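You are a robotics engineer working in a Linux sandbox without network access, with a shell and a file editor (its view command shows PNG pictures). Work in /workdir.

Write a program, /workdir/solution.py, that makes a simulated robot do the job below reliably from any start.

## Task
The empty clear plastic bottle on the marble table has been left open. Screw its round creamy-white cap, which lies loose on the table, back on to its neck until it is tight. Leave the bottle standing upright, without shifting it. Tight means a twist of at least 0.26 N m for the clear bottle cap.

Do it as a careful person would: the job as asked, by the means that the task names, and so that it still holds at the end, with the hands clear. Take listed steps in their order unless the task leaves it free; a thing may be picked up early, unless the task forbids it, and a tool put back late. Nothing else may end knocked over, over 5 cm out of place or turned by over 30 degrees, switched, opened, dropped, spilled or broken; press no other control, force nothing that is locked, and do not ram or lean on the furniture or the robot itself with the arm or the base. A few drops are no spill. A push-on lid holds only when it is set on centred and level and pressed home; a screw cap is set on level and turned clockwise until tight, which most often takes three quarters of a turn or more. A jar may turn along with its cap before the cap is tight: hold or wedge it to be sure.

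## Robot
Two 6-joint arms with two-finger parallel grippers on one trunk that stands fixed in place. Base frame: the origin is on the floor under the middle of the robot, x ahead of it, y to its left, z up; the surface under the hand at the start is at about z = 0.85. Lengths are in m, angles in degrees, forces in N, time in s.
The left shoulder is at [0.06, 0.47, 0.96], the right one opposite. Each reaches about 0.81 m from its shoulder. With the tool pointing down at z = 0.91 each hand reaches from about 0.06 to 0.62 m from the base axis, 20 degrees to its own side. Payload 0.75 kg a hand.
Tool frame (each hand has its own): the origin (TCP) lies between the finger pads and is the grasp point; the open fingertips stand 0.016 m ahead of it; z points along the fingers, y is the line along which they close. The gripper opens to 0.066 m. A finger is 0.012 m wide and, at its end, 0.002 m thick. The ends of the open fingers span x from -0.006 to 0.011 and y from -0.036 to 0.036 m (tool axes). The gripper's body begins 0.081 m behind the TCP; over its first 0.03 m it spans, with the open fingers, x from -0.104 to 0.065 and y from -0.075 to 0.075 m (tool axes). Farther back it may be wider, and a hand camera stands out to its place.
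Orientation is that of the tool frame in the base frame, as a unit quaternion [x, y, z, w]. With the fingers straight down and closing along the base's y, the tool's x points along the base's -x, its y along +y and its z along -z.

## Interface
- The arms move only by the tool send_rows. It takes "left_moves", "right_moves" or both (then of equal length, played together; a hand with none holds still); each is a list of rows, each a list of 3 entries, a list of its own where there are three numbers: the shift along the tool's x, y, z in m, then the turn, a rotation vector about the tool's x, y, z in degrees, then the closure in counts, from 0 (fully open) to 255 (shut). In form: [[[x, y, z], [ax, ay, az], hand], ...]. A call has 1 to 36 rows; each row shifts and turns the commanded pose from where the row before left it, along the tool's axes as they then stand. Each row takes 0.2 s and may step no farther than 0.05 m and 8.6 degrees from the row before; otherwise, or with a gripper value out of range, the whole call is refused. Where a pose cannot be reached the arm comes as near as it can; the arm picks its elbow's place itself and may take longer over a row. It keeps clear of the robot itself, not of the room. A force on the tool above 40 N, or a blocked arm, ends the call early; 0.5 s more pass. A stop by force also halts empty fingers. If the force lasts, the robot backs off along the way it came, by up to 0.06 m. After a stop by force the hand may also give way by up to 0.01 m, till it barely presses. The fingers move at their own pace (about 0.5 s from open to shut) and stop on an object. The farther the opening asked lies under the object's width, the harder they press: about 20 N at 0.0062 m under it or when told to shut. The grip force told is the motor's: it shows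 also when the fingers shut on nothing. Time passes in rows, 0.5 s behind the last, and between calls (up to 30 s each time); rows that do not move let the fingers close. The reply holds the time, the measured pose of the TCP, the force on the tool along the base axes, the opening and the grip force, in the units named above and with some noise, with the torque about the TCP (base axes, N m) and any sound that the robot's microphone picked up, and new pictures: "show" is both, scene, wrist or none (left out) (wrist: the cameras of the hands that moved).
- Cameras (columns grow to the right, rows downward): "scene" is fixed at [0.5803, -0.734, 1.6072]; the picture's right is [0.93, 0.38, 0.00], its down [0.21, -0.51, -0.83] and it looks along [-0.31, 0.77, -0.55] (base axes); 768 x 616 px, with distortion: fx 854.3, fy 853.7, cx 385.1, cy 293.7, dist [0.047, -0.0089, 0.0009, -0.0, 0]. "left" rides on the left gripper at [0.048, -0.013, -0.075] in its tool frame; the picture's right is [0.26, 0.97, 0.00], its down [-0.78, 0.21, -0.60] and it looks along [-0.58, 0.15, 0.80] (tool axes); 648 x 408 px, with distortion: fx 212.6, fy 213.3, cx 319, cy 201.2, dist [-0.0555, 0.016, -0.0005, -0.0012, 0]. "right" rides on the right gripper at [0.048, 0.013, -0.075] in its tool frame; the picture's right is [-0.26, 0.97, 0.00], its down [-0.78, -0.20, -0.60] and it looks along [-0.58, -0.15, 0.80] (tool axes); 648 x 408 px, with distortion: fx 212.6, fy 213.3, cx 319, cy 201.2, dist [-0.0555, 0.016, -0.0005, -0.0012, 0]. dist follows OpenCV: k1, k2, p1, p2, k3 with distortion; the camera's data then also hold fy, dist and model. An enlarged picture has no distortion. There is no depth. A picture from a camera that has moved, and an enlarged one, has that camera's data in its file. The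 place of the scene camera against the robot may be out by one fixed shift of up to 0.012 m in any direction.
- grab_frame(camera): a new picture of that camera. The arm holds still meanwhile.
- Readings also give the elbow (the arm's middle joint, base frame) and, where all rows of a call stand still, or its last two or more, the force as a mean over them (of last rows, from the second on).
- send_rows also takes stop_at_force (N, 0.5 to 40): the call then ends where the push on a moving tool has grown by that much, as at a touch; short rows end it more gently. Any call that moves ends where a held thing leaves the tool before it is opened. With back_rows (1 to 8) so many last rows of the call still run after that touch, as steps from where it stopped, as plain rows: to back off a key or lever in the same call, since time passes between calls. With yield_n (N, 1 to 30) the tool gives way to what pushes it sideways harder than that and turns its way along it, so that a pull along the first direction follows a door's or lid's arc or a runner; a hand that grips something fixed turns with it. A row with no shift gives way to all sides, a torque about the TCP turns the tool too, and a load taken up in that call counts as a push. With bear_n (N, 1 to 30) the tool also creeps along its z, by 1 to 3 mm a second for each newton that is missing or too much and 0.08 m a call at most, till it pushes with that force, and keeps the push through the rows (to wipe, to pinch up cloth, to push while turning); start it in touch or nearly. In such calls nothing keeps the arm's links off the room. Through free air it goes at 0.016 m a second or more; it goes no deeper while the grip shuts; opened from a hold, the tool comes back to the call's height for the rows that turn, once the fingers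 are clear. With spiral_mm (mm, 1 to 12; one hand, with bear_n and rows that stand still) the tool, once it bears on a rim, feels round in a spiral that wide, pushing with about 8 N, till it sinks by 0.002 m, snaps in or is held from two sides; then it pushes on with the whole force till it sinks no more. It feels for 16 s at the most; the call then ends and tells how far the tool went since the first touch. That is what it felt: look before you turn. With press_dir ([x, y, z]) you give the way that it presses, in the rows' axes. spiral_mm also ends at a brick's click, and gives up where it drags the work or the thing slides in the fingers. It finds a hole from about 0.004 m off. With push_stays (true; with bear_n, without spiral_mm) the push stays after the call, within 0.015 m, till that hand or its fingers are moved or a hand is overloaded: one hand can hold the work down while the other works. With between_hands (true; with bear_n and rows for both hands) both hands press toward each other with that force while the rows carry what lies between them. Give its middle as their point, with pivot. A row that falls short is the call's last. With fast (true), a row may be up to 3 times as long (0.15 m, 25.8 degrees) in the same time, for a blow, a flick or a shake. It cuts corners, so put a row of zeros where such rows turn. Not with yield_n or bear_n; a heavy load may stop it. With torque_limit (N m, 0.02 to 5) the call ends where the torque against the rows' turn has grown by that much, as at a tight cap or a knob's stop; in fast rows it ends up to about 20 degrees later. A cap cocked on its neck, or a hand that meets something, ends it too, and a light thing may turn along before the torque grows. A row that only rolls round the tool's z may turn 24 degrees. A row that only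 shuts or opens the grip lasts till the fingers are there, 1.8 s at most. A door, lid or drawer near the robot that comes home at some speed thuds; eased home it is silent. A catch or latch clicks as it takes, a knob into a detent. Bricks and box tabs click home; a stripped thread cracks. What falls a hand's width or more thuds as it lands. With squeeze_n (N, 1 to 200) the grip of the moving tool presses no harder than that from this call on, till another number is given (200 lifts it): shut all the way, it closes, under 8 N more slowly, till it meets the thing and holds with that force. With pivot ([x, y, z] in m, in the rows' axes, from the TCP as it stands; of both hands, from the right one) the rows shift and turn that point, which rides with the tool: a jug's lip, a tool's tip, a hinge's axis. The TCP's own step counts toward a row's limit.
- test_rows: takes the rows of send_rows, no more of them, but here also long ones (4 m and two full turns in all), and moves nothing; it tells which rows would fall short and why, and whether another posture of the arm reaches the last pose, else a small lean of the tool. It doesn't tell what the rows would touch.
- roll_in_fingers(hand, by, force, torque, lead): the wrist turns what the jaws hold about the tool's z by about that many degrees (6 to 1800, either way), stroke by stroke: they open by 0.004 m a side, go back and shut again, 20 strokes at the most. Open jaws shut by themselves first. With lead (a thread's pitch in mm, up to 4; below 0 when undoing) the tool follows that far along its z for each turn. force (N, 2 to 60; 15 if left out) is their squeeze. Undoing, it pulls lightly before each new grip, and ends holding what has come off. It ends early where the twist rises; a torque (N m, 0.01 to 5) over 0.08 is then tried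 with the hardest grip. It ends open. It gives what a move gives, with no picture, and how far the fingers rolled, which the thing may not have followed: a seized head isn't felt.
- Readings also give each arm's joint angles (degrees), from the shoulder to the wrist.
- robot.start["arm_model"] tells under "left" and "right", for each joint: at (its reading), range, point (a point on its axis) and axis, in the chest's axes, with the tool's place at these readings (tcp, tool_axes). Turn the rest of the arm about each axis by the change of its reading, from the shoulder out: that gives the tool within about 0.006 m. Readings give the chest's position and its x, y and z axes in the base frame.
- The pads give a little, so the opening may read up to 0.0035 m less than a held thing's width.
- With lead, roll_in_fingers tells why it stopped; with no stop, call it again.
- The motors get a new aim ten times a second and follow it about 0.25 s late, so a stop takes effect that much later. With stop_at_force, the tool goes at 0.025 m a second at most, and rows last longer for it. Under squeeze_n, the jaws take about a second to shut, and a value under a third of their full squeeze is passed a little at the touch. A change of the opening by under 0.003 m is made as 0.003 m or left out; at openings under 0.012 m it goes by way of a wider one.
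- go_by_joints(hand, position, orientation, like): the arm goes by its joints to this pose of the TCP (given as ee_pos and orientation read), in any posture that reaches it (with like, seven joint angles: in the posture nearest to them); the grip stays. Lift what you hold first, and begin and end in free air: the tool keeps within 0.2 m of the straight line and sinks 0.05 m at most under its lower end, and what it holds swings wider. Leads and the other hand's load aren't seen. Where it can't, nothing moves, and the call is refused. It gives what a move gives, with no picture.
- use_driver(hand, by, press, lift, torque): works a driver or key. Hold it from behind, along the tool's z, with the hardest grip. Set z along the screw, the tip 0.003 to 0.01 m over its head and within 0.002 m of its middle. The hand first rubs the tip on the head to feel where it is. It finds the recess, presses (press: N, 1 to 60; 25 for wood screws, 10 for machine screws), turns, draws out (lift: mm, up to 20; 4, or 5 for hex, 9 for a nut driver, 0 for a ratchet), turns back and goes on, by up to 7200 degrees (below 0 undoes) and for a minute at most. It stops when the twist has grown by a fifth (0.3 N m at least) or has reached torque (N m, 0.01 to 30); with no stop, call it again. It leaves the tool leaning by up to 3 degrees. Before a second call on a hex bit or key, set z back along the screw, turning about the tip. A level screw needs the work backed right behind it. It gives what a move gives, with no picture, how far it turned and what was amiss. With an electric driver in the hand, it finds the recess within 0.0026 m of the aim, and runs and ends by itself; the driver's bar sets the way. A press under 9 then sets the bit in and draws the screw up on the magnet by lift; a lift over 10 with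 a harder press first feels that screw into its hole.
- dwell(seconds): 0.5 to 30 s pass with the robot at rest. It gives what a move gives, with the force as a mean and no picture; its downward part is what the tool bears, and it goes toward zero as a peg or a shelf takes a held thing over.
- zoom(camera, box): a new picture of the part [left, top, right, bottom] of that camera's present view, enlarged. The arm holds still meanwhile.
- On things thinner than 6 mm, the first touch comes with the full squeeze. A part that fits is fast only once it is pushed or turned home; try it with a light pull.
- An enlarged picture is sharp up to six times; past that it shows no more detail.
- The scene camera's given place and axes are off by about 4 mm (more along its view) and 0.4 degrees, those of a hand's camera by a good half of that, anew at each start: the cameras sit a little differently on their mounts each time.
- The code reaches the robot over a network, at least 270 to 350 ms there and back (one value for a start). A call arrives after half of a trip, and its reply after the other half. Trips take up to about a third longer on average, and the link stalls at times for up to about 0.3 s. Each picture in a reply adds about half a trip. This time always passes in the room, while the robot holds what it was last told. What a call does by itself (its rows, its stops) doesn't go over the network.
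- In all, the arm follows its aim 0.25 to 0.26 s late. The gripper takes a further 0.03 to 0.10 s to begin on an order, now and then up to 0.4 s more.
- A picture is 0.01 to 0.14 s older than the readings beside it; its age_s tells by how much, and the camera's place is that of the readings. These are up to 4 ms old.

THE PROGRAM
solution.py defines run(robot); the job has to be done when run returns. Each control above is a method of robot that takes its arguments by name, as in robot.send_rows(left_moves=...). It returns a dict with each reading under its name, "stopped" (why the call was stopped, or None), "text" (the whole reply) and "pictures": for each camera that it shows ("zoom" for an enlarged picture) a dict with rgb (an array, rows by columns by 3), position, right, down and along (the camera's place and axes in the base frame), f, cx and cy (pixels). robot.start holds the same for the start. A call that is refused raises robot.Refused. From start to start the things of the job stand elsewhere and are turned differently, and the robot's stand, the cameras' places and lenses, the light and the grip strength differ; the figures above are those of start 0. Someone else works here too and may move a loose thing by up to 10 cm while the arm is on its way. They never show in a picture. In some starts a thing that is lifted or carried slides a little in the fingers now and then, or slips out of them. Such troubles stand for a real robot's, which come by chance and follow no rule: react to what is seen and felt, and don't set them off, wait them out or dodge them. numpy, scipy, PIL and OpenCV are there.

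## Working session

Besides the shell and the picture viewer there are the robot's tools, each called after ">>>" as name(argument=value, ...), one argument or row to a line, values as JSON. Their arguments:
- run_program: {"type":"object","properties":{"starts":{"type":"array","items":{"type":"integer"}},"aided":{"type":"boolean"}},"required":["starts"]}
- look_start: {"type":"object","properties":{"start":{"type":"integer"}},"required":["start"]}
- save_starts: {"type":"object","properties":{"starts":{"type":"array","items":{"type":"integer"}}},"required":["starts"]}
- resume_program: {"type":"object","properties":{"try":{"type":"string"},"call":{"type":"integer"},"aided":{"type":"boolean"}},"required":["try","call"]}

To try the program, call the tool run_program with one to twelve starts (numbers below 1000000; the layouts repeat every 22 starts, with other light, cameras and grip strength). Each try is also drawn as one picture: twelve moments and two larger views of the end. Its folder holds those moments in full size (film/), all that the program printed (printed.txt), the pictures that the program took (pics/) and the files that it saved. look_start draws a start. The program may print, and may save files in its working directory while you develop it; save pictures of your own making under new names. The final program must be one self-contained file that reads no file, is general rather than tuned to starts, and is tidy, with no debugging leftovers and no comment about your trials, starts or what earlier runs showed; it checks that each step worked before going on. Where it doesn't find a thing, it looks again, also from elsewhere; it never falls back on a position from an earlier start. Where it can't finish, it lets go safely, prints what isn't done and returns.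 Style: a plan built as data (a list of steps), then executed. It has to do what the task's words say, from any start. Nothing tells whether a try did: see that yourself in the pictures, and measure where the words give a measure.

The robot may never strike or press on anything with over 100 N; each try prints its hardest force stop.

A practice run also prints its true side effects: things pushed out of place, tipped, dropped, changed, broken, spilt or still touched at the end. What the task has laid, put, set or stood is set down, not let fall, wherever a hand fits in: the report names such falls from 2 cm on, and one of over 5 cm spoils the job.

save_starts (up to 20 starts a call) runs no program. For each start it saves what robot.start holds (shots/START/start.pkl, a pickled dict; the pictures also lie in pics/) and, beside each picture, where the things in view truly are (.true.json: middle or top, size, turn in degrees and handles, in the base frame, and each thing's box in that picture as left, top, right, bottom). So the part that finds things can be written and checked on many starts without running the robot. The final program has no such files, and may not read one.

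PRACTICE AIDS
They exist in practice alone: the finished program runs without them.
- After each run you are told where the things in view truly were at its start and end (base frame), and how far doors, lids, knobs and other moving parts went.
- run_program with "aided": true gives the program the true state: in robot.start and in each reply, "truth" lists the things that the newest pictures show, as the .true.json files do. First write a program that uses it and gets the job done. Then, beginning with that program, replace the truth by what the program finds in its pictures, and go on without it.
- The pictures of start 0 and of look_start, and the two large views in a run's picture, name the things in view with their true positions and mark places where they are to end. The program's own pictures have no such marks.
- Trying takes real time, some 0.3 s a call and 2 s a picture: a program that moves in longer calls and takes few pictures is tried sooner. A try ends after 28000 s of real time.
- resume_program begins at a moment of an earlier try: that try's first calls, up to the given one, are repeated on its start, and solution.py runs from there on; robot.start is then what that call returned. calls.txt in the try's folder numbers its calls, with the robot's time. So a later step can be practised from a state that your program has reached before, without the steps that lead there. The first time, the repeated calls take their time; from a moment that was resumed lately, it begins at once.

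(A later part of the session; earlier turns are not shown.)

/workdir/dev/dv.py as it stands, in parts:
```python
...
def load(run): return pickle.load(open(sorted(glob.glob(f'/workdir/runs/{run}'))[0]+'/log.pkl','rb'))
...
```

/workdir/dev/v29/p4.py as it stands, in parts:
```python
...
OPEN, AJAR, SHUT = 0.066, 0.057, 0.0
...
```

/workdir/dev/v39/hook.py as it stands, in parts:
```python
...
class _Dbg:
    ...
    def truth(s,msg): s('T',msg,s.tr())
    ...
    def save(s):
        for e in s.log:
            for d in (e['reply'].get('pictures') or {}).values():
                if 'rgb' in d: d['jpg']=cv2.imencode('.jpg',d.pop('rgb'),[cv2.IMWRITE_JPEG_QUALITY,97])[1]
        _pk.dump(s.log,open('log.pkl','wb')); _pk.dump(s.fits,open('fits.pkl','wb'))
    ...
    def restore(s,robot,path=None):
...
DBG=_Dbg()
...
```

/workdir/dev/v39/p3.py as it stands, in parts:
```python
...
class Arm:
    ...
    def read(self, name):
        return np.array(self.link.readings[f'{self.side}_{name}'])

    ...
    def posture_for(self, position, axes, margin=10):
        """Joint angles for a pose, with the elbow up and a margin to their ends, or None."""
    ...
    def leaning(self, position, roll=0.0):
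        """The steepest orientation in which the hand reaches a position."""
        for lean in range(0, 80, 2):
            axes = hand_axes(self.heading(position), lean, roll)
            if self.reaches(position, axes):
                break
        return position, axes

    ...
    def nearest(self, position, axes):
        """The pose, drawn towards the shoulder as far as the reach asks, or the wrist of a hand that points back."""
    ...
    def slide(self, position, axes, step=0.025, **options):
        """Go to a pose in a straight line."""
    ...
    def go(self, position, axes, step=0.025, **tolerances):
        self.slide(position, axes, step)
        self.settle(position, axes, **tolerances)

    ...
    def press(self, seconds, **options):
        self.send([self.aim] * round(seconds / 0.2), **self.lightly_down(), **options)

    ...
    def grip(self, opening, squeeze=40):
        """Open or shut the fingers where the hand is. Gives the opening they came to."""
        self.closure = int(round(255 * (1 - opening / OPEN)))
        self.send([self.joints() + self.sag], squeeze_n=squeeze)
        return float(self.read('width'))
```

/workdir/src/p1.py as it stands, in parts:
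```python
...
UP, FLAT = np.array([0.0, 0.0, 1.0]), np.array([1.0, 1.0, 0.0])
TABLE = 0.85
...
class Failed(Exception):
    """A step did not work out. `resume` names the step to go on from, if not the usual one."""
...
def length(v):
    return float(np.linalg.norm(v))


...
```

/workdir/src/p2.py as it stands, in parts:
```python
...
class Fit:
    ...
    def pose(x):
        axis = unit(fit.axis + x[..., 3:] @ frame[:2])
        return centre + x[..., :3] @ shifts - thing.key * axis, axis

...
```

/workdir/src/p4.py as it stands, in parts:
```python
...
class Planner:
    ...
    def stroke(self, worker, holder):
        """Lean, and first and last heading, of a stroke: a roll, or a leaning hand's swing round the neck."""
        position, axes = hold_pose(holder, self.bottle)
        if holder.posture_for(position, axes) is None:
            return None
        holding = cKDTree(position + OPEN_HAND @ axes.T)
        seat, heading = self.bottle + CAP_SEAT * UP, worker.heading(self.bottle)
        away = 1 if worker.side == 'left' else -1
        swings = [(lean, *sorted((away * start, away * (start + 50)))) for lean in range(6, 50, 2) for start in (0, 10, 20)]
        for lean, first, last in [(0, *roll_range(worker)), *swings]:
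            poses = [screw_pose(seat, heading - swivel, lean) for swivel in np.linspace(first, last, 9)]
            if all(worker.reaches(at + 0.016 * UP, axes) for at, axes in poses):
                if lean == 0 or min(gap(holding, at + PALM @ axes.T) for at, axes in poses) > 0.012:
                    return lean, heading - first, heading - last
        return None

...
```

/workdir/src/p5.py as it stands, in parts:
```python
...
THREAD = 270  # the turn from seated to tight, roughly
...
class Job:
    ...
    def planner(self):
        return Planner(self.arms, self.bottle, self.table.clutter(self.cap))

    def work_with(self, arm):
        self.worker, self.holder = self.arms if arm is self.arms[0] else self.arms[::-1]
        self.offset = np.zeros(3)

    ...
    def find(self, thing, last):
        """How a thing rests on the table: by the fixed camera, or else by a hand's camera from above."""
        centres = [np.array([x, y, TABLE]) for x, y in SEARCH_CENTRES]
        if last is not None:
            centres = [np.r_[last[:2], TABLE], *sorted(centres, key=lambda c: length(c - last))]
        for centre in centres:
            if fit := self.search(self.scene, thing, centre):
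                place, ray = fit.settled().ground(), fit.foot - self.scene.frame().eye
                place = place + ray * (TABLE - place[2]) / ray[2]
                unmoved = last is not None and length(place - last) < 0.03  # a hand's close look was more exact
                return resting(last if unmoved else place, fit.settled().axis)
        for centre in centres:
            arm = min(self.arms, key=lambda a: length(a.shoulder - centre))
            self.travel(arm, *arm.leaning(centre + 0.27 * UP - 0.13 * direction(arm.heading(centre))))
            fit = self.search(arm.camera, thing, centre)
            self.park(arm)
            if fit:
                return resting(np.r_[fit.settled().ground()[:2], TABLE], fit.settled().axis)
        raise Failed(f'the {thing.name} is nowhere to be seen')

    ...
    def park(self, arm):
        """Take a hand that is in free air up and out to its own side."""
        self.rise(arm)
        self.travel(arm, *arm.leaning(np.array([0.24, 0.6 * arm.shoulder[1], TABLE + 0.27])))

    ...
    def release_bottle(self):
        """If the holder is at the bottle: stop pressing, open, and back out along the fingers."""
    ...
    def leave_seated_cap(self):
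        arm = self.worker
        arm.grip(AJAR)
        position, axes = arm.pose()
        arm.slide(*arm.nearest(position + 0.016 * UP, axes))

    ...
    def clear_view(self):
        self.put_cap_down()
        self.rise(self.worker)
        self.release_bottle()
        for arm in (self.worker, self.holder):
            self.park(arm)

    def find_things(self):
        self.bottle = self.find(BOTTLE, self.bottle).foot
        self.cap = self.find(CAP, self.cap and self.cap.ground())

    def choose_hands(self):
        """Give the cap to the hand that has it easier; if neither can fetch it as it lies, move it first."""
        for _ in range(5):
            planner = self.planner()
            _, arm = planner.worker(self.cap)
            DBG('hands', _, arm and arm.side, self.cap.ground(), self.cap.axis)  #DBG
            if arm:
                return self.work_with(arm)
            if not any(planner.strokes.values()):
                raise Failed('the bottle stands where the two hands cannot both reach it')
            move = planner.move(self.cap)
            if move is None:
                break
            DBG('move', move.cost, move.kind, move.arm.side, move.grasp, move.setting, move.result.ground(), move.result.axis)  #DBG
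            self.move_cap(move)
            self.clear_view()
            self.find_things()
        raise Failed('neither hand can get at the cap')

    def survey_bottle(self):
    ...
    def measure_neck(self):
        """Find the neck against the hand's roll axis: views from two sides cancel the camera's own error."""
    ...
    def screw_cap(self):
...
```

```bash
cd /workdir && for s in 15 8 18; do dev/lg 032_start$s | grep -E "KEEP k(7|9)|stroke|hands " | tr '\n' ' '; echo; done; dev/lg 032_start18 | grep -E "turned|released" | cut -c1-170 | tail -12
cat > src/x9.py <<'E'
def run(robot):
    job=DBG.restore(robot)
    try:
        arm=job.worker; job.leave_seated_cap(); job.release_bottle(); job.park(job.holder); DBG.truth('free')
        tw=arm.twist
        def twist(angle,pivot,**o):
            o['bear_n']=25 if angle<=4 else 10
            r=tw(angle,pivot,**o); DBG('force',arm.read('contact_force'),arm.pose()[0]); return r
        arm.twist=twist
        global THREAD
        job.turned=0
        ap=job.take_seated_cap
        n=[0]
        def take(*a):
            n[0]+=1
            if n[0]>2: raise Failed('enough')
            ap(*a)
        job.take_seated_cap=take
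        try: job.screw_cap()
        except Failed as e: print(e)
        DBG.truth('end')
    finally: DBG.save()
E
dev/mk x9
```

```text
[29] == choose the hands 24.0 [29] hands 12.0 right [ 0.4603 -0.0105 0.85 ] [0. 0. 1.] [91] KEEP k7 [124] KEEP k9 [126] stroke 0 55.4380007763061 -104.5619992236939 [185] == withdraw the hands 269.4 
[10] == choose the hands 4.3 [10] hands 10.0 left [0.4531 0.0082 0.85 ] [0. 0. 1.] [30] == choose the hands 29.9 [30] hands 12.0 right [0.4531 0.0083 0.85 ] [0. 0. 1.] [95] KEEP k7 [132] KEEP k9 [134] stroke 0 54.43614376611562 -105.56385623388438 [180] == withdraw the hands 235.7 
[10] == choose the hands 4.8 [10] hands 25.25 right [0.4683 0.0493 0.85 ] [0. 0. 1.] [74] KEEP k7 [115] KEEP k9 [117] stroke 0 42.855922976151255 -117.14407702384875 [170] == withdraw the hands 231.8 
[130] T turned 160 torque 0.05 twist -0.04 holder 0.07 tle[0.404, -0.088, 0.906] y37.0 t0 cap[0.404, -0.087, 0.958] y116.0 t0
[146] T turned 183 torque 0.11 twist 0.02 holder -0.16 tle[0.403, -0.089, 0.906] y37.0 t0 cap[0.403, -0.089, 0.958] y93.0 t0
[147] T turned 207 torque 0.11 twist 0.01 holder -0.09 tle[0.403, -0.088, 0.906] y37.0 t0 cap[0.404, -0.089, 0.958] y69.0 t0
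[148] T turned 231 torque 0.13 twist 0.04 holder -0.11 tle[0.404, -0.088, 0.906] y37.0 t0 cap[0.404, -0.089, 0.958] y45.0 t1
[149] T turned 235 torque 0.11 twist 0.02 holder -0.05 tle[0.404, -0.088, 0.906] y37.0 t0 cap[0.404, -0.088, 0.958] y41.0 t1
[150] T turned 240 torque 0.14 twist 0.05 holder -0.14 tle[0.404, -0.088, 0.906] y37.0 t0 cap[0.404, -0.088, 0.957] y37.0 t1
[151] T turned 243 torque 0.15 twist 0.06 holder -0.05 tle[0.404, -0.088, 0.906] y37.0 t0 cap[0.404, -0.088, 0.957] y33.0 t1
[152] T turned 247 torque 0.22 twist 0.13 holder -0.19 tle[0.404, -0.088, 0.906] y37.0 t0 cap[0.404, -0.088, 0.957] y29.0 t1
[153] T turned 251 torque 0.29 twist 0.20 holder -0.24 tle[0.404, -0.088, 0.906] y37.0 t0 cap[0.404, -0.088, 0.957] y26.0 t0
[154] T turned 255 torque 0.38 twist 0.29 holder -0.27 tle[0.405, -0.088, 0.906] y37.0 t0 cap[0.404, -0.088, 0.957] y22.0 t1
[155] T turned 258 torque 0.45 twist 0.36 holder -0.33 tle[0.405, -0.088, 0.906] y37.0 t0 cap[0.404, -0.088, 0.957] y18.0 t1
[156] T turned 262 torque 0.55 twist 0.45 holder -0.44 tle[0.405, -0.088, 0.906] y37.0 t0 cap[0.404, -0.088, 0.957] y14.0 t1
1631 solution.py
```

>>> resume_program(
  try="032_start18",
  call=115,
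  aided=true,
)

```text
start 18: the program ran to its end; ended at 253 s after 65 calls; force stops 3, the hardest at 40 N; side effects: none; picture: runs/046_start18/film.png
truly, at the start (base frame, m): clear bottle middle [0.402, -0.084, 0.906], turned 37.0 degrees; clear bottle cap middle [0.47, 0.06, 0.858], turned -90.0 degrees; scale tare button middle [0.544, 0.115, 0.869], slid to -0.0 (shut 0.0, open 0.002); short stirring stick middle [0.55, -0.319, 0.896], turned -3.0 degrees; mint-stained paper cup middle [0.545, -0.316, 0.892], turned -90.0 degrees; steel plate middle [0.583, -0.153, 0.864], turned -90.0 degrees; steel plate middle [0.583, -0.152, 0.86], turned -90.0 degrees; scale middle [0.63, 0.17, 0.859], turned -90.0 degrees; purple-stained paper cup middle [0.643, -0.283, 0.892], turned -90.0 degrees; clean paper cup middle [0.55, 0.35, 0.892], turned -80.0 degrees; orange-stained paper cup middle [0.637, -0.356, 0.892], turned -90.0 degrees
truly, at the end (base frame, m): clear bottle middle [0.438, -0.084, 0.906], turned -27.0 degrees; clear bottle cap middle [0.438, -0.084, 0.957], turned -43.0 degrees; steel plate middle [0.583, -0.153, 0.864], turned -90.0 degrees; steel plate middle [0.583, -0.152, 0.86], turned -90.0 degrees; scale tare button middle [0.544, 0.115, 0.869], slid to -0.0 (shut 0.0, open 0.002); mint-stained paper cup middle [0.545, -0.316, 0.892], turned -90.0 degrees; short stirring stick middle [0.55, -0.319, 0.896], turned -3.0 degrees; purple-stained paper cup middle [0.643, -0.283, 0.892], turned -90.0 degrees; scale middle [0.63, 0.17, 0.859], turned -90.0 degrees; orange-stained paper cup middle [0.637, -0.356, 0.892], turned -90.0 degrees; two-tone paper cup middle [0.743, -0.263, 0.892], turned -90.0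 degrees; pink-stained paper cup middle [0.703, -0.324, 0.892], turned -90.0 degrees; clean paper cup middle [0.55, 0.35, 0.892], turned -80.0 degrees; clean paper cup middle [0.54, 0.445, 0.892], turned -125.0 degrees; peach-stained paper cup middle [0.812, -0.24, 0.892], turned -90.0 degrees; red-stained paper cup middle [0.778, -0.331, 0.892], turned -90.0 degrees
truly, parts that move: scale tare button slides from 0 (shut) to 2 (open) mm: -0 at the start, -0 to -0 on the way, -0 at the end
/workdir/runs/032_start18/k9.pkl 2.5000000000000107
enough
```

```bash
cd /workdir && dev/lg 046 | grep -v -e settle -e travel | cut -c1-170 | sed 's/holder [-0-9.]* //' | paste - - | cut -c1-260 | tail -40
```

```text
[119] T unload [ 0.4135 -0.0785 0.936 ] [ 0.5 -1.5 3. ] tle[0.403, -0.088, 0.906] y37.0 t0 cap[0.403, -0.088, 0.96] y-83.0 t0	[120] T unload [ 0.4136 -0.0787 0.9361] [ 2.9 -4.1 0.2] tle[0.403, -0.088, 0.906] y37.0 t0 cap[0.403, -0.088, 0.96] y-83.0 t0
[121] T holder open [ 0.4124 -0.0799 0.9326] [ 2.5 -5.5 -0.3] tle[0.403, -0.088, 0.906] y37.0 t0 cap[0.403, -0.088, 0.96] y-83.0 t0	[123] T holder up [ 0.4143 -0.077 0.9463] [-2.3 1.1 -9.9] tle[0.403, -0.087, 0.906] y37.0 t0 cap[0.403, -0.087, 0.96] y-84.0 t0
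[127] by joints [ 42.2082 -19.4434 98.7353 5.3284 98.2781 -1.9715] [ 42.3903 -17.9902 99.5808 5.1496 98.0396 -1.8828] 170.3	[127] T free tle[0.403, -0.087, 0.906] y37.0 t0 cap[0.403, -0.087, 0.96] y-84.0 t0
[129] stroke 0 42.855922976151255 -117.14407702384875	[132] fit cap right 0.55 [ 0.4085 -0.0825 0.9533] [-1.8 1.7] [5.2 4.7 1.3]
[134] T before regrip tle[0.403, -0.087, 0.906] y37.0 t0 cap[0.403, -0.087, 0.96] y-84.0 t0	[136] force [10.3 13.5 16.1] [ 0.4098 -0.0835 0.9726]
[136] T turned 23 torque 0.08 twist 0.00 tle[0.405, -0.088, 0.906] y33.0 t0 cap[0.405, -0.088, 0.96] y-108.0 t1	[137] force [ 1.7 1.3 11.9] [ 0.4102 -0.0841 0.9726]
[137] T turned 48 torque 0.06 twist -0.01 tle[0.406, -0.088, 0.906] y31.0 t1 cap[0.405, -0.089, 0.96] y-132.0 t1	[138] force [ 7.7 10.3 17. ] [ 0.4108 -0.085 0.9726]
[138] T turned 72 torque 0.08 twist 0.00 tle[0.407, -0.088, 0.906] y28.0 t1 cap[0.406, -0.089, 0.96] y-156.0 t1	[139] force [ 8.1 11.7 24.1] [ 0.4117 -0.0835 0.9716]
[139] T turned 96 torque 0.11 twist 0.03 tle[0.408, -0.088, 0.906] y27.0 t0 cap[0.407, -0.088, 0.959] y179.0 t1	[140] force [ 8.5 10.4 26.6] [ 0.4118 -0.0831 0.9717]
[140] T turned 120 torque 0.09 twist 0.01 tle[0.408, -0.088, 0.906] y26.0 t1 cap[0.407, -0.088, 0.959] y155.0 t1	[141] force [ 1. 0.8 20.6] [ 0.4119 -0.083 0.9716]
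[141] T turned 144 torque 0.05 twist -0.03 tle[0.408, -0.088, 0.906] y26.0 t1 cap[0.408, -0.088, 0.959] y131.0 t1	[142] force [-1.1 -1.8 20.4] [ 0.4123 -0.0827 0.9715]
[142] T turned 160 torque 0.05 twist -0.02 tle[0.408, -0.088, 0.906] y25.0 t1 cap[0.408, -0.088, 0.958] y115.0 t1	[147] fit cap right 0.57 [ 0.4143 -0.0834 0.951 ] [-1.5 2.5] [5. 4.9 0. ]
[152] T before regrip tle[0.409, -0.088, 0.906] y25.0 t0 cap[0.409, -0.088, 0.959] y115.0 t0	[154] force [ 9.4 12.2 12.8] [ 0.4171 -0.0825 0.97 ]
[154] T turned 184 torque 0.07 twist -0.00 tle[0.412, -0.087, 0.906] y12.0 t1 cap[0.412, -0.087, 0.959] y91.0 t1	[155] force [11.5 14.6 18.8] [ 0.4178 -0.0833 0.9699]
[155] T turned 208 torque 0.09 twist 0.02 tle[0.413, -0.087, 0.906] y10.0 t1 cap[0.413, -0.088, 0.958] y67.0 t1	[156] force [ 7.4 9.6 22.6] [ 0.4192 -0.0833 0.9697]
[156] T turned 232 torque 0.08 twist 0.00 tle[0.415, -0.087, 0.906] y7.0 t1 cap[0.414, -0.088, 0.958] y43.0 t1	[157] force [ 9.5 13.4 31.8] [ 0.4199 -0.0826 0.969 ]
[157] T turned 236 torque 0.10 twist 0.02 tle[0.416, -0.087, 0.906] y6.0 t0 cap[0.415, -0.087, 0.958] y39.0 t1	[158] force [ 7.5 11.4 33.5] [ 0.4202 -0.0825 0.9688]
[158] T turned 240 torque 0.09 twist 0.02 tle[0.416, -0.087, 0.906] y6.0 t0 cap[0.416, -0.087, 0.958] y35.0 t1	[159] force [ 2.3 3.9 31.8] [ 0.4206 -0.0824 0.9687]
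[159] T turned 245 torque 0.05 twist -0.03 tle[0.416, -0.087, 0.906] y5.0 t0 cap[0.416, -0.087, 0.958] y31.0 t1	[160] # send_rows stopped in row 3 (right hand): the force on the tool passed its limit at 40 N (the readings are from after the stop); the commande
[160] force [ 8.3 12.7 9. ] [ 0.4207 -0.0819 0.9686]	[160] T turned 248 torque -0.08 twist -0.15 tle[0.417, -0.086, 0.906] y5.0 t0 cap[0.417, -0.087, 0.958] y28.0 t1
[161] force [ 7.6 10.1 19.2] [ 0.4214 -0.0823 0.9686]	[161] T turned 251 torque 0.08 twist 0.01 tle[0.418, -0.087, 0.906] y3.0 t1 cap[0.417, -0.087, 0.958] y25.0 t1
[162] force [ 5.6 9.6 25.8] [ 0.423 -0.0809 0.9673]	[162] T turned 255 torque 0.07 twist -0.01 tle[0.419, -0.086, 0.906] y2.0 t0 cap[0.419, -0.086, 0.957] y21.0 t0
[163] force [ 7.1 10.5 31.6] [ 0.4242 -0.08 0.967 ]	[163] T turned 259 torque 0.01 twist -0.07 tle[0.42, -0.085, 0.906] y2.0 t0 cap[0.421, -0.085, 0.957] y17.0 t0
[164] force [-6.3 -5.3 23.3] [ 0.4245 -0.0796 0.967 ]	[164] T turned 263 torque -0.02 twist -0.10 tle[0.421, -0.085, 0.906] y1.0 t0 cap[0.421, -0.085, 0.957] y12.0 t0
[165] # send_rows stopped in row 3 (right hand): the force on the tool passed its limit at 40 N (the readings are from after the stop); the commanded pose is now the meas	[165] force [4.3 5.5 4.4] [ 0.4255 -0.0785 0.9668]
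[165] T turned 267 torque -0.03 twist -0.10 tle[0.422, -0.084, 0.906] y1.0 t0 cap[0.423, -0.084, 0.958] y8.0 t0	[166] force [ 7.5 10.6 19.1] [ 0.4261 -0.0781 0.9668]
[166] T turned 271 torque 0.07 twist -0.01 tle[0.424, -0.084, 0.906] y-2.0 t0 cap[0.423, -0.084, 0.957] y5.0 t0	[167] force [ 5.2 9.8 25.9] [ 0.4275 -0.0769 0.966 ]
[167] T turned 275 torque -0.07 twist -0.15 tle[0.425, -0.083, 0.906] y-3.0 t0 cap[0.425, -0.083, 0.957] y0.0 t0	[168] force [ 2.6 7.3 30.5] [ 0.4285 -0.0759 0.9659]
[168] T turned 279 torque -0.05 twist -0.12 tle[0.426, -0.083, 0.906] y-3.0 t0 cap[0.426, -0.082, 0.957] y-4.0 t0	[169] force [ 2.2 6.2 30.9] [ 0.4294 -0.0755 0.9661]
[169] T turned 283 torque -0.02 twist -0.09 tle[0.427, -0.082, 0.906] y-4.0 t0 cap[0.427, -0.082, 0.957] y-8.0 t0	[170] force [-10.9 -10.6 24.2] [ 0.4298 -0.0754 0.9663]
[170] T turned 287 torque -0.00 twist -0.08 tle[0.427, -0.082, 0.906] y-5.0 t0 cap[0.427, -0.082, 0.957] y-12.0 t0	[171] force [-5. -1.1 33.5] [ 0.4307 -0.0751 0.9664]
[171] T turned 291 torque -0.04 twist -0.12 tle[0.428, -0.082, 0.906] y-6.0 t0 cap[0.428, -0.082, 0.957] y-16.0 t0	[172] force [-12.7 -13.5 27.7] [ 0.4312 -0.075 0.9666]
[172] T turned 294 torque 0.04 twist -0.03 tle[0.429, -0.082, 0.906] y-7.0 t0 cap[0.429, -0.082, 0.957] y-19.0 t0	[173] force [-7.8 -5.1 35.1] [ 0.4318 -0.0743 0.9664]
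[173] T turned 298 torque 0.06 twist -0.02 tle[0.429, -0.082, 0.906] y-9.0 t0 cap[0.43, -0.082, 0.957] y-23.0 t0	[174] force [ -9.5 -11.6 31.3] [ 0.4332 -0.0743 0.9668]
[174] T turned 302 torque 0.07 twist -0.01 tle[0.431, -0.082, 0.906] y-12.0 t0 cap[0.431, -0.082, 0.957] y-27.0 t0	[175] force [-14.8 -16.1 30.7] [ 0.434 -0.0743 0.967 ]
[175] T turned 306 torque 0.08 twist 0.01 tle[0.431, -0.083, 0.906] y-15.0 t0 cap[0.432, -0.083, 0.957] y-31.0 t0	[176] # send_rows stopped in row 3 (right hand): the force on the tool passed its limit at 40 N (the readings are from after the stop); the comman
[176] force [ 4.2 10.2 5.1] [ 0.4351 -0.0737 0.9671]	[176] T turned 310 torque -0.03 twist -0.10 tle[0.433, -0.083, 0.906] y-18.0 t0 cap[0.433, -0.083, 0.957] y-34.0 t0
[177] force [ 6.3 10.2 19.2] [ 0.4375 -0.0734 0.967 ]	[177] T turned 314 torque 0.03 twist -0.04 tle[0.435, -0.083, 0.906] y-23.0 t0 cap[0.435, -0.082, 0.957] y-39.0 t0
[178] force [ 4.4 10.7 28.5] [ 0.4389 -0.0722 0.967 ]	[178] T turned 318 torque -0.03 twist -0.11 tle[0.436, -0.082, 0.906] y-27.0 t0 cap[0.437, -0.082, 0.957] y-43.0 t0
[180] T end tle[0.438, -0.084, 0.906] y-27.0 t0 cap[0.438, -0.084, 0.957] y-43.0 t0	
```

```bash
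cd /workdir && python - <<'E'
def rep(a,b):
    global s
    assert s.count(a)==1,(s.count(a),a); s=s.replace(a,b)
p='src/p4.py'; s=open(p).read()
rep("        if holder.posture_for(position, axes) is None:","        if holder.posture_for(position, axes, margin=4) is None:")
open(p,'w').write(s)
p='src/p5.py'; s=open(p).read()
rep('''            if not any(planner.strokes.values()):
                raise Failed('the bottle stands where the two hands cannot both reach it')
            move = planner.move(self.cap)
            if move is None:
                break
''','''            move = planner.move(self.cap) if any(planner.strokes.values()) else None
            if move is None:
                break
''')
rep('''        raise Failed('neither hand can get at the cap')
''','''        self.work_with(self.nearer_arm(self.bottle))
        self.survey_bottle()  # the next try goes by this more exact place
        raise Failed('as the things stand, the hands cannot both hold the bottle and bring the cap')
''')
rep("            arm = min(self.arms, key=lambda a: length(a.shoulder - centre))\n","            arm = self.nearer_arm(centre)\n")
rep('''    def work_with(self, arm):''','''    def nearer_arm(self, point):
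        return min(self.arms, key=lambda arm: length(arm.shoulder - point))

    def work_with(self, arm):''')
open(p,'w').write(s)
E
cat > src/x5.py <<'E'
_run=run
TARGETS={(0.412,-0.172):(0.415,-0.226),(0.354,-0.072):(0.425,-0.102),(0.372,0.06):(0.4497,0.0899),(0.402,-0.127):(0.4528,-0.0762),
         (0.425,-0.131):(0.4376,-0.071),(0.357,0.051):(0.42,0.0825),(0.395,0.004):(0.42,0.0),(0.365,0.073):(0.4286,0.1302)}
def run(robot):
    job=Job(robot)
    try:
        b0=[o for o in robot.start['truth'] if o['name']=='clear bottle'][0]['centre'][:2]
        to=np.r_[TARGETS[min(TARGETS,key=lambda k:length(np.array(k)-b0))],TABLE]
        for k in range(4):
            try:
                job.clear_view(); job.find_things(); job.work_with(job.nearer_arm((to+job.bottle)/2)); job.survey_bottle(); job.measure_neck(); break
            except Failed as e: DBG('prelude',e)
        arm=job.worker; b=job.bottle.copy(); to=to+b-np.r_[DBG.T['clear bottle']['centre'][:2],TABLE]
        far=max((b,to),key=lambda p:length(p-arm.shoulder)); A=arm.leaning(far+.13*UP)[1]
        p=b+0.10*UP; arm.slide(p+.03*UP,A); arm.go(p,A,step=.01,across=.002); arm.grip(SHUT,15)
        arm.slide(p+.025*UP,A); p=to+0.10*UP; arm.slide(p+.025*UP,A,step=.015); arm.go(p+.004*UP,A,step=.005,across=.002); arm.press(2); arm.grip(OPEN); arm.slide(*arm.nearest(p+.05*UP,A))
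        job.clear_view(); DBG.truth('prepared')
        robot.start={**job.link.readings}
        _run(robot)
    finally: DBG.save()
E
dev/mk x5; cat dev/sm.py
```

```text
1632 solution.py
import sys,glob,re,pickle,numpy as np
for d in sorted(glob.glob(f'/workdir/runs/{sys.argv[1]}*'),key=lambda d:int(d.split('start')[1])):
    try: T=open(d+'/log.txt').read().split('\n')
    except Exception: continue
    def tr(l):
        m=re.search(r'tle\[(.*?)\] y(\S+) t(\d+) cap\[(.*?)\] y(\S+) t(\d+)',l)
        return (np.array(eval(m[1])),float(m[2]),int(m[3]),np.array(eval(m[4])),float(m[5]),int(m[6])) if m else None
    o=[d.split('/')[-1]]; b0=None; y0=None; tw=[]
    for l in T:
        t=tr(l); w=l.split()
        if ' fingers ' in l: o.append('F'+w[2])
        if 'T before grip' in l and t: b0=t[0]
        if 'light grip' in l: o.append(f'w{float(w[4])*1000:.0f}')
        if ' grasp ' in l: o.append('g'+','.join(re.findall(r'-?\d+',l.split('grasp')[1].replace('. ',' ').replace('.]',']'))[:1]+re.findall(r'(\d+)\. ?\]',l)))
        if 'T set down' in l: o.append('SETDOWN')
        if ' travel ' in l and w[3]!='0': o.append('^'+w[3])
        if 'T miss' in l and t: m=np.array(l.split('miss [')[1].split(']')[0].split(),float); o.append(f'({np.hypot(*m[:2]):.1f},{m[2]:.0f})'); piv=l.split('piv')[1].split()[0]
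        if l.endswith('] down'): o.append('v')
        if l.endswith('] spiral'): o.append('@')
        if 'left the tool' in l: o.append('!!LEFT'+w[0])
        if 'T hover' in l and t: o.append('hov'+str(((t[3]-t[0]-[0,0,.068])*1000).round().astype(int).tolist()).replace(' ','')+f't{t[5]}')
        if 0 and 'T down' in l or 0 and 'T spiral' in l: o.append(f'{w[2][0]}{float(w[3])*1000:.0f}'+(f'/{(t[3][2]-t[0][2])*1000+48:.0f}t{t[5]}' if t else ''))
        if 'T released' in l and t: y0=t[4]-t[1]; o.append(f'rel t{t[5]} p{piv}')
        if ' stroke ' in l: o.append('lean'+w[2])
        if 'T turned' in l: tw.append((w[3],w[7]))
        if 'FAILED' in l: o.append('!!'+l.split('FAILED')[1][:45]+'|')
        if 'passed its limit' in l: o.append('!!FORCE'+w[0])
        if 'out of reach' in l: o.append('!!REACH'+w[0])
        if 'T worker up' in l and t and b0 is not None: o.append(f'sh{np.linalg.norm(t[0]-b0)*1000:.0f}')
        if 'T end' in l:
            o.append(f'turned {tw[-1][0] if tw else None} tw {[x[1] for x in tw[-3:]]}'.replace("'",''))
            if t and y0 is not None: o.append(f'true {(y0-t[4]+t[1])%360:.0f} z{t[3][2]} t{t[2]} sh{np.linalg.norm(t[0]-b0)*1000:.0f}')
    print(' '.join(o))
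```

>>> run_program(
  starts=[21,5,6,16,3,20],
  aided=true,
)

```text
start 21: the program ran to its end; ended at 519 s after 440 calls; force stops 0; side effects: none; picture: runs/047_start21/film.png
truly, at the start (base frame, m): clear bottle middle [0.412, -0.172, 0.906], turned 129.0 degrees; clear bottle cap middle [0.52, -0.04, 0.858], turned -90.0 degrees; scale tare button middle [0.594, 0.015, 0.869], slid to -0.0 (shut 0.0, open 0.002); clean paper cup middle [0.6, 0.25, 0.892], turned -80.0 degrees; scale middle [0.68, 0.07, 0.859], turned -90.0 degrees
truly, at the end (base frame, m): clear bottle middle [0.418, -0.227, 0.906], turned 131.0 degrees; clean paper cup middle [0.59, 0.345, 0.892], turned -125.0 degrees; clean paper cup middle [0.6, 0.25, 0.892], turned -80.0 degrees
truly, parts that move: scale tare button slides from 0 (shut) to 2 (open) mm: -0 at the start, -0 to -0 on the way, -0 at the end
Could not set the cap on the neck: the cap does not go over the neck.
Could not choose the hands: as the things stand, the hands cannot both hold the bottle and bring the cap.
Could not choose the hands: as the things stand, the hands cannot both hold the bottle and bring the cap.
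Could not choose the hands: as the things stand, the hands cannot both hold the bottle and bring the cap.
Could not choose the hands: as the things stand, the hands cannot both hold the bottle and bring the cap.
Could not choose the hands: as the things stand, the hands cannot both hold the bottle and bring the cap.
Not done: choose the hands, look the bottle over, measure the neck, line up the holding hand, pick up the cap, carry the cap to the bottle, hold the bottle, set the cap on the neck, screw the cap tight, let go, check the result, withdraw the hands.

start 5: the program ran to its end; ended at 142 s after 99 calls; force stops 0; side effects: none; picture: runs/047_start5/film.png
truly, at the start (base frame, m): clear bottle middle [0.354, -0.072, 0.906], turned 2.0 degrees; clear bottle cap middle [0.47, -0.04, 0.858], turned -90.0 degrees; scale tare button middle [0.544, 0.015, 0.869], slid to -0.0 (shut 0.0, open 0.002); steel plate middle [0.583, -0.253, 0.864], turned -90.0 degrees; steel plate middle [0.583, -0.252, 0.86], turned -90.0 degrees; clean paper cup middle [0.55, 0.25, 0.892], turned -80.0 degrees; short stirring stick middle [0.55, -0.419, 0.896], turned -3.0 degrees; mint-stained paper cup middle [0.545, -0.416, 0.892], turned -90.0 degrees; scale middle [0.63, 0.07, 0.859], turned -90.0 degrees; clean paper cup middle [0.54, 0.345, 0.892], turned -125.0 degrees; purple-stained paper cup middle [0.643, -0.383, 0.892], turned -90.0 degrees
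truly, at the end (base frame, m): clear bottle middle [0.424, -0.103, 0.906], turned -1.0 degrees; clean paper cup middle [0.54, 0.345, 0.892], turned -125.0 degrees; clean paper cup middle [0.55, 0.25, 0.892], turned -80.0 degrees; short stirring stick middle [0.55, -0.419, 0.896], turned -3.0 degrees; mint-stained paper cup middle [0.545, -0.416, 0.892], turned -90.0 degrees; clear bottle cap middle [0.47, -0.04, 0.858], turned -90.0 degrees; clean paper cup middle [0.55, 0.44, 0.892], turned -40.0 degrees; steel plate middle [0.583, -0.253, 0.864], turned -90.0 degrees; steel plate middle [0.583, -0.252, 0.86], turned -90.0 degrees
truly, parts that move: scale tare button slides from 0 (shut) to 2 (open) mm: -0 at the start, -0 to -0 on the way, -0 at the end
Could not choose the hands: the bottle is not where it was.
Could not choose the hands: the bottle is not where it was.
Could not choose the hands: the bottle is not where it was.
Could not choose the hands: the bottle is not where it was.
Could not choose the hands: the bottle is not where it was.
Not done: choose the hands, look the bottle over, measure the neck, line up the holding hand, pick up the cap, carry the cap to the bottle, hold the bottle, set the cap on the neck, screw the cap tight, let go, check the result, withdraw the hands.

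start 6: the program ran to its end; ended at 143 s after 105 calls; force stops 0; side effects: none; picture: runs/047_start6/film.png
truly, at the start (base frame, m): clear bottle middle [0.372, 0.06, 0.906], turned -43.0 degrees; clear bottle cap middle [0.52, 0.01, 0.858], turned -90.0 degrees; scale tare button middle [0.594, 0.065, 0.869], slid to -0.0 (shut 0.0, open 0.002); clean paper cup middle [0.6, 0.3, 0.892], turned -80.0 degrees; clean paper cup middle [0.59, 0.395, 0.892], turned -125.0 degrees; scale middle [0.68, 0.12, 0.859], turned -90.0 degrees; steel plate middle [0.633, -0.203, 0.864], turned -90.0 degrees; steel plate middle [0.633, -0.202, 0.86], turned -90.0 degrees
truly, at the end (base frame, m): clear bottle middle [0.449, 0.091, 0.906], turned -43.0 degrees; clean paper cup middle [0.6, 0.3, 0.892], turned -80.0 degrees; short stirring stick middle [0.6, -0.369, 0.896], turned -3.0 degrees; mint-stained paper cup middle [0.594, -0.366, 0.892], turned -90.0 degrees; clean paper cup middle [0.59, 0.395, 0.892], turned -125.0 degrees
truly, parts that move: scale tare button slides from 0 (shut) to 2 (open) mm: -0 at the start, -0 to -0 on the way, -0 at the end
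Could not choose the hands: the bottle is not where it was.
Could not choose the hands: the bottle is not where it was.
Could not choose the hands: the bottle is not where it was.
Could not choose the hands: the bottle is not where it was.
Could not choose the hands: the bottle is not where it was.
Not done: choose the hands, look the bottle over, measure the neck, line up the holding hand, pick up the cap, carry the cap to the bottle, hold the bottle, set the cap on the neck, screw the cap tight, let go, check the result, withdraw the hands.

start 16: the program ran to its end; ended at 169 s after 117 calls; force stops 0; side effects: none; picture: runs/047_start16/film.png
truly, at the start (base frame, m): clear bottle middle [0.402, -0.127, 0.906], turned 113.0 degrees; clear bottle cap middle [0.47, 0.01, 0.858], turned -90.0 degrees; short stirring stick middle [0.55, -0.369, 0.896], turned -3.0 degrees; mint-stained paper cup middle [0.545, -0.366, 0.892], turned -90.0 degrees; steel plate middle [0.583, -0.203, 0.864], turned -90.0 degrees; steel plate middle [0.583, -0.202, 0.86], turned -90.0 degrees; scale tare button middle [0.544, 0.065, 0.869], slid to -0.0 (shut 0.0, open 0.002); purple-stained paper cup middle [0.643, -0.333, 0.892], turned -90.0 degrees; orange-stained paper cup middle [0.637, -0.406, 0.892], turned -90.0 degrees; marbled stirring stick middle [0.691, -0.374, 0.906], turned 157.0 degrees; scale middle [0.63, 0.12, 0.859], turned -90.0 degrees; pink-smeared stirring stick middle [0.726, -0.3, 0.913], turned 161.0 degrees; cream-stained stirring stick middle [0.659, -0.465, 0.903], turned 179.0 degrees; pink-stained paper cup middle [0.703, -0.374, 0.892], turned -90.0 degrees; mint-stained stirring stick middle [0.745, -0.328, 0.91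], turned -60.0 degrees; cream-stained paper cup middle [0.671, -0.469, 0.892], turned -90.0 degrees
truly, at the end (base frame, m): clear bottle middle [0.454, -0.076, 0.906], turned 110.0 degrees; clean paper cup middle [0.55, 0.3, 0.892], turned -80.0 degrees; short stirring stick middle [0.55, -0.369, 0.896], turned -3.0 degrees; mint-stained paper cup middle [0.545, -0.366, 0.892], turned -90.0 degrees; clean paper cup middle [0.54, 0.395, 0.892], turned -125.0 degrees; steel plate middle [0.583, -0.203, 0.864], turned -90.0 degrees; clean paper cup middle [0.55, 0.49, 0.892], turned -40.0 degrees; clear bottle cap middle [0.47, 0.01, 0.858], turned -90.0 degrees; steel plate middle [0.583, -0.202, 0.86], turned -90.0 degrees; scale tare button middle [0.544, 0.065, 0.869], slid to -0.0 (shut 0.0, open 0.002)
truly, parts that move: scale tare button slides from 0 (shut) to 2 (open) mm: -0 at the start, -0 to -0 on the way, -0 at the end
Could not choose the hands: the bottle is not where it was.
Could not choose the hands: the bottle is not where it was.
Could not choose the hands: the bottle is not where it was.
Could not choose the hands: the bottle is not where it was.
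Could not choose the hands: the bottle is not where it was.
Not done: choose the hands, look the bottle over, measure the neck, line up the holding hand, pick up the cap, carry the cap to the bottle, hold the bottle, set the cap on the neck, screw the cap tight, let go, check the result, withdraw the hands.

start 3: the program ran to its end; ended at 162 s after 126 calls; force stops 0; side effects: none; picture: runs/047_start3/film.png
truly, at the start (base frame, m): clear bottle middle [0.425, -0.131, 0.906], turned 148.0 degrees; clear bottle cap middle [0.52, -0.04, 0.858], turned -90.0 degrees; scale tare button middle [0.594, 0.015, 0.869], slid to -0.0 (shut 0.0, open 0.002); short stirring stick middle [0.6, -0.419, 0.896], turned -3.0 degrees; mint-stained paper cup middle [0.594, -0.416, 0.892], turned -90.0 degrees; clean paper cup middle [0.6, 0.25, 0.892], turned -80.0 degrees; steel plate middle [0.633, -0.253, 0.864], turned -90.0 degrees; steel plate middle [0.633, -0.252, 0.86], turned -90.0 degrees; clean paper cup middle [0.59, 0.345, 0.892], turned -125.0 degrees; scale middle [0.68, 0.07, 0.859], turned -90.0 degrees
truly, at the end (base frame, m): clear bottle middle [0.442, -0.07, 0.906], turned 149.0 degrees; clean paper cup middle [0.59, 0.345, 0.892], turned -125.0 degrees; clean paper cup middle [0.6, 0.25, 0.892], turned -80.0 degrees
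truly, parts that move: scale tare button slides from 0 (shut) to 2 (open) mm: -0 at the start, -0 to -0 on the way, -0 at the end
Could not choose the hands: the bottle is not where it was.
Could not choose the hands: the bottle is not where it was.
Could not choose the hands: the bottle is not where it was.
Could not choose the hands: the bottle is not where it was.
Could not choose the hands: the bottle is not where it was.
Not done: choose the hands, look the bottle over, measure the neck, line up the holding hand, pick up the cap, carry the cap to the bottle, hold the bottle, set the cap on the neck, screw the cap tight, let go, check the result, withdraw the hands.

start 20: the program ran to its end; ended at 373 s after 248 calls; force stops 0; side effects: none; picture: runs/047_start20/film.png
truly, at the start (base frame, m): clear bottle middle [0.395, 0.004, 0.906], turned 99.0 degrees; clear bottle cap middle [0.47, 0.11, 0.858], turned -90.0 degrees; scale tare button middle [0.544, 0.165, 0.869], slid to -0.0 (shut 0.0, open 0.002); steel plate middle [0.583, -0.103, 0.864], turned -90.0 degrees; steel plate middle [0.583, -0.102, 0.86], turned -90.0 degrees; clean paper cup middle [0.55, 0.4, 0.892], turned -80.0 degrees; scale middle [0.63, 0.22, 0.859], turned -90.0 degrees; short stirring stick middle [0.55, -0.269, 0.896], turned -3.0 degrees; mint-stained paper cup middle [0.544, -0.266, 0.892], turned -90.0 degrees; clean paper cup middle [0.54, 0.495, 0.892], turned -125.0 degrees; purple-stained paper cup middle [0.643, -0.233, 0.892], turned -90.0 degrees
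truly, at the end (base frame, m): clear bottle middle [0.43, -0.005, 0.906], turned 101.0 degrees; clear bottle cap middle [0.43, -0.005, 0.957], turned -9.0 degrees; short stirring stick middle [0.55, -0.269, 0.896], turned -3.0 degrees; mint-stained paper cup middle [0.544, -0.266, 0.892], turned -90.0 degrees; clean paper cup middle [0.55, 0.4, 0.892], turned -80.0 degrees; scale tare button middle [0.544, 0.165, 0.869], slid to -0.0 (shut 0.0, open 0.002); clean paper cup middle [0.54, 0.495, 0.892], turned -125.0 degrees
truly, parts that move: scale tare button slides from 0 (shut) to 2 (open) mm: -0 at the start, -0 to -0 on the way, -0 at the end
The cap is tight on the upright bottle.
```

```bash
cd /workdir && python dev/sm.py 047_start2 | cut -c1-900; for s in 5 6; do dev/lg 047_start$s | grep -v -e settle -e travel | sed -n '/prepared/,$p' | cut -c1-200 | sed -n 9,17p; done
```

```text
047_start20 ^0.16 F0.63 F0.73 g21,21 w52 (0.7,4) v (0.7,-6) (0.1,-9) rel t0 p-25 lean22 sh9 turned 274 tw [0.26, 0.34, 0.54] true 270 z0.957 t0 sh9
047_start21 F0.66 F0.75 g15,15 w57 (3.4,4) (2.3,3) (3.2,10) (1.9,2) v (1.8,-3) @ (1.5,-4) (1.8,2) (0.7,4) v (1.5,-5) (2.3,-6) (0.8,4) v (1.9,-6) (0.8,-4) (3.6,2) (1.7,8) (0.6,6) v (3.9,2) (3.7,2) (1.4,0) (1.6,3) (1.6,0) (1.9,9) v (0.9,-1) @ (6.4,-3) !! the cap does not go over the neck| ^0.23 SETDOWN !! as the things stand, the hands cannot both h| !! as the things stand, the hands cannot both h| !! as the things stand, the hands cannot both h| !! as the things stand, the hands cannot both h| !! as the things stand, the hands cannot both h|
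[48] KEEP k1
[48] == choose the hands 58.4
[48] hands inf None [ 0.4667 -0.0351 0.85 ] [0. 0. 1.]
[48] move 65.02295942311156 carry left Grasp(cost=np.float64(45.079630354436915), heading=-81.15623494882479, lean=24, roll=0.0) Grasp(cost=np.float64(24.0), heading=-58.83093919529304, lean=24, roll=
[50] FAILED the bottle is not where it was
[50] T tle[0.424, -0.103, 0.906] y-1.0 t0 cap[0.47, -0.04, 0.858] y-90.0 t0
[50] == clear the view 69.7
[52] KEEP k0
[52] == find the bottle and the cap 75.3
[50] fit cap scene 0.31 [0.4375 0.0843 0.8494] [-0.3 0.8] [-82.6 74.5 -0.6]
[52] search cap scene [0.56 0. 0.85] [(0.88, 0), (0.42, 180), (0.42, 180), (0.41, 0), (0.32, 0), (0.29, 179)]
[53] fit cap scene 0.81 [0.5187 0.0048 0.8415] [0. 0.3] [-1.3 -5.1 -8.5]
[54] KEEP k1
[54] == choose the hands 60.1
[54] hands inf None [0.5194 0.0057 0.85 ] [0. 0. 1.]
[54] move 88.78515397985335 carry right Grasp(cost=np.float64(37.94162007042021), heading=56.0081967562037, lean=24, roll=0.0) Grasp(cost=np.float64(24.0), heading=56.31580806026976, lean=24, roll=0.0
[56] FAILED the bottle is not where it was
[56] T tle[0.449, 0.091, 0.906] y-43.0 t0 cap[0.52, 0.01, 0.858] y-90.0 t0
```

```bash
cd /workdir && dev/lg 047_start21 | grep -v -e travel -e carried -e 'fit cap' | sed -n '/== hold the bottle/,$p' | cut -c1-190 | head -44; python - <<'E'
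import pickle
F=pickle.load(open('runs/047_start21/fits.pkl','rb')); print([(k,f[0]) for k,f in enumerate(F) if f[1].startswith('bottle')][14:30])
E
```

```text
[136] == hold the bottle 160.9
[137] by joints [ 63.7997 17.3954 108.9742 -3.981 -38.78 2.1853] [ 63.6528 17.4765 108.8062 -3.6304 -37.7616 2.0272] 166.8
[139] settle left [ 1. 2.8 -3.4] [-0. -0. -0.3] [-0.4 -1.6 2.7 -0.7 -2.8 0.8]
[140] settle left [ 0.3 0.8 -3.5] [-0.2 -0.3 0.1] [-0.5 -1.6 2.7 -0.4 -2.9 0.4]
[144] fit bottle view 0.57 [ 0.4157 -0.2215 0.848 ] [-0.1 -0.4] [-0.3 2.2 -2. ]
[145] settle left [ 1.7 -1.4 -2.1] [-0.1 0. -0. ] [-0.4 -2.1 4.1 0.4 -3.7 -0.4]
[146] settle left [ 1.2 -1.4 -2.4] [ 0.1 -0.2 -0. ] [-0.3 -2.1 4.1 0. -3.7 -0. ]
[147] settle left [-14.3 -0.2 0.5] [ 0.1 -1.2 0.2] [-0.3 -2.3 3.3 -0.5 -3.5 0.3]
[148] settle left [-2.2 1. 0.6] [-0.1 -0.2 -0. ] [-0.3 -2.7 3. -0.3 -3.5 0.2]
[149] settle left [0.6 1.9 0.7] [-0.5 0.5 -0.1] [-0.3 -2.7 3. 1.2 -3.4 -1.1]
[150] settle left [ 1.8 -1.1 0.4] [0.4 0.3 0.1] [-0.3 -2.7 3. 0.2 -3.6 -0.3]
[151] settle left [-0. 0.6 0.1] [-0.1 -0.3 -0.2] [-0.3 -2.7 3. 0.6 -3.8 -0.5]
[152] settle left [18.4 0.8 -1.6] [-0.1 1.7 0.1] [-0.3 -2. 4. 1. -3.9 -1. ]
[153] settle left [-3.1 -0.9 -0.9] [0.4 0.1 0. ] [-0.3 -2.7 4.8 -0.1 -3.9 0. ]
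[154] settle left [-2.6 0.9 -0.2] [-0.1 0.8 0.1] [-0.3 -2.7 4.1 -0.1 -3.7 -0.1]
[155] settle left [-10.4 1.3 0.8] [-0.3 -0.6 -0.3] [-0.4 -3.2 3.6 0.3 -3.3 -0.1]
[156] settle left [ 0.8 -0.8 -0.3] [ 0.3 -0.2 0.3] [-0.4 -3.1 3.7 -0.3 -3.7 0.4]
[156] T before grip tle[0.416, -0.224, 0.906] y127.0 t0 cap[0.424, -0.219, 1.013] y-98.0 t2
[157] T light grip 0.057 tle[0.416, -0.224, 0.906] y127.0 t0 cap[0.424, -0.219, 1.013] y-98.0 t2
[159] T pressed 0.0345 [ 0.3946 -0.2339 0.9559] [-11. 22.8 8.8] tle[0.418, -0.225, 0.906] y131.0 t0 cap[0.424, -0.219, 1.013] y-98.0 t2
[159] KEEP k8
[159] == set the cap on the neck 195.8
[163] fit bottle view 0.33 [ 0.4171 -0.2246 0.8487] [0.2 0.2] [-0.7 0.5 -1.3]
[164] settle right [0.2 1.1 2.1] [-0.1 0.4 -0.4] [-0.3 -0.7 -0.9 -0. 0.1 -0.2]
[165] settle right [ 0.4 1.1 -0. ] [ 0. 0. -0.] [-0.2 -0.4 -0.9 -0. 0.1 -0. ]
[166] settle right [-0.5 0.5 0.3] [ 0. -0.3 -0. ] [-0.1 -0.4 -0.9 -0. -0.2 -0. ]
[170] fit bottle neck 0.19 [ 0.4179 -0.2279 0.8484] [-1.2 0.3] [-2.2 -1.7 -1.6]
[170] T miss [2. 2.7 4.4] piv -16 tle[0.419, -0.226, 0.906] y131.0 t0 cap[0.417, -0.226, 0.975] y-98.0 t1
[171] settle right [ 1.3 -1.5 -2.6] [-0. -0.1 -0. ] [-0.3 -0.9 -0.6 -0. -0. -0.3]
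[172] settle right [-0.9 -0.6 0.2] [-0.1 0. -0.1] [-0.5 -0.7 -0.8 0.1 -0. -0.6]
[173] settle right [-0.5 -0.5 0.4] [-0.1 0.1 -0.1] [-0.6 -0.7 -0.8 0.3 -0.1 -0.9]
[177] fit bottle neck 0.19 [ 0.4195 -0.2245 0.8496] [-1.8 -0.5] [-1.3 1.1 -0.4]
[177] T miss [-1. -2.1 2.8] piv -15 tle[0.419, -0.226, 0.906] y131.0 t0 cap[0.415, -0.229, 0.975] y-98.0 t1
[178] settle right [ 1.9 -0.1 2.5] [0.6 0.4 0.4] [-0.3 -0.6 -0.5 -0.5 -0.1 0.2]
[179] settle right [-0.3 2.1 -0. ] [-0.1 0. -0.4] [-0.1 -0.6 -0.6 -0.4 -0.1 0.1]
[180] settle right [-0.5 0.3 -0.2] [-0.1 -0. -0.1] [-0.1 -0.6 -0.6 -0.3 -0.1 -0.1]
[184] fit bottle neck 0.2 [ 0.42 -0.2242 0.8443] [-0.5 -0.4] [ 0.5 1.5 -5.7]
[184] T miss [-3.1 -0.6 9.5] piv -16 tle[0.419, -0.226, 0.906] y131.0 t0 cap[0.415, -0.227, 0.976] y-98.0 t1
[185] settle right [ 1.1 -1.3 1.2] [-0. 0.4 0.4] [-0.2 -0.4 -0.6 -0.3 0.1 0.1]
[186] settle right [-0.8 -1.1 1.2] [-0. -0.1 -0. ] [-0.4 -0.4 -0.6 -0.2 -0.1 -0.2]
[187] settle right [-0.7 1. 1.1] [-0. -0.1 -0. ] [-0.3 -0.4 -0.6 -0.2 -0.2 -0. ]
[188] settle right [1.1 1.3 1.3] [-0.2 0.3 0. ] [-0.2 -0.4 -0.6 -0.2 -0.1 -0. ]
[189] settle right [0.5 0.3 1.4] [ 0.2 0.2 -0.1] [-0.1 -0.4 -0.6 -0.4 0. 0.1]
[190] settle right [-0.1 0.2 1.3] [-0.3 0. 0. ] [-0.2 -0.4 -0.6 -0. 0. -0.2]
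[(16, 65), (19, 77), (20, 80), (21, 83), (22, 86), (23, 92), (24, 97), (27, 103), (28, 108), (36, 136), (38, 144), (40, 163), (42, 170), (44, 177), (46, 184), (48, 194)]
```

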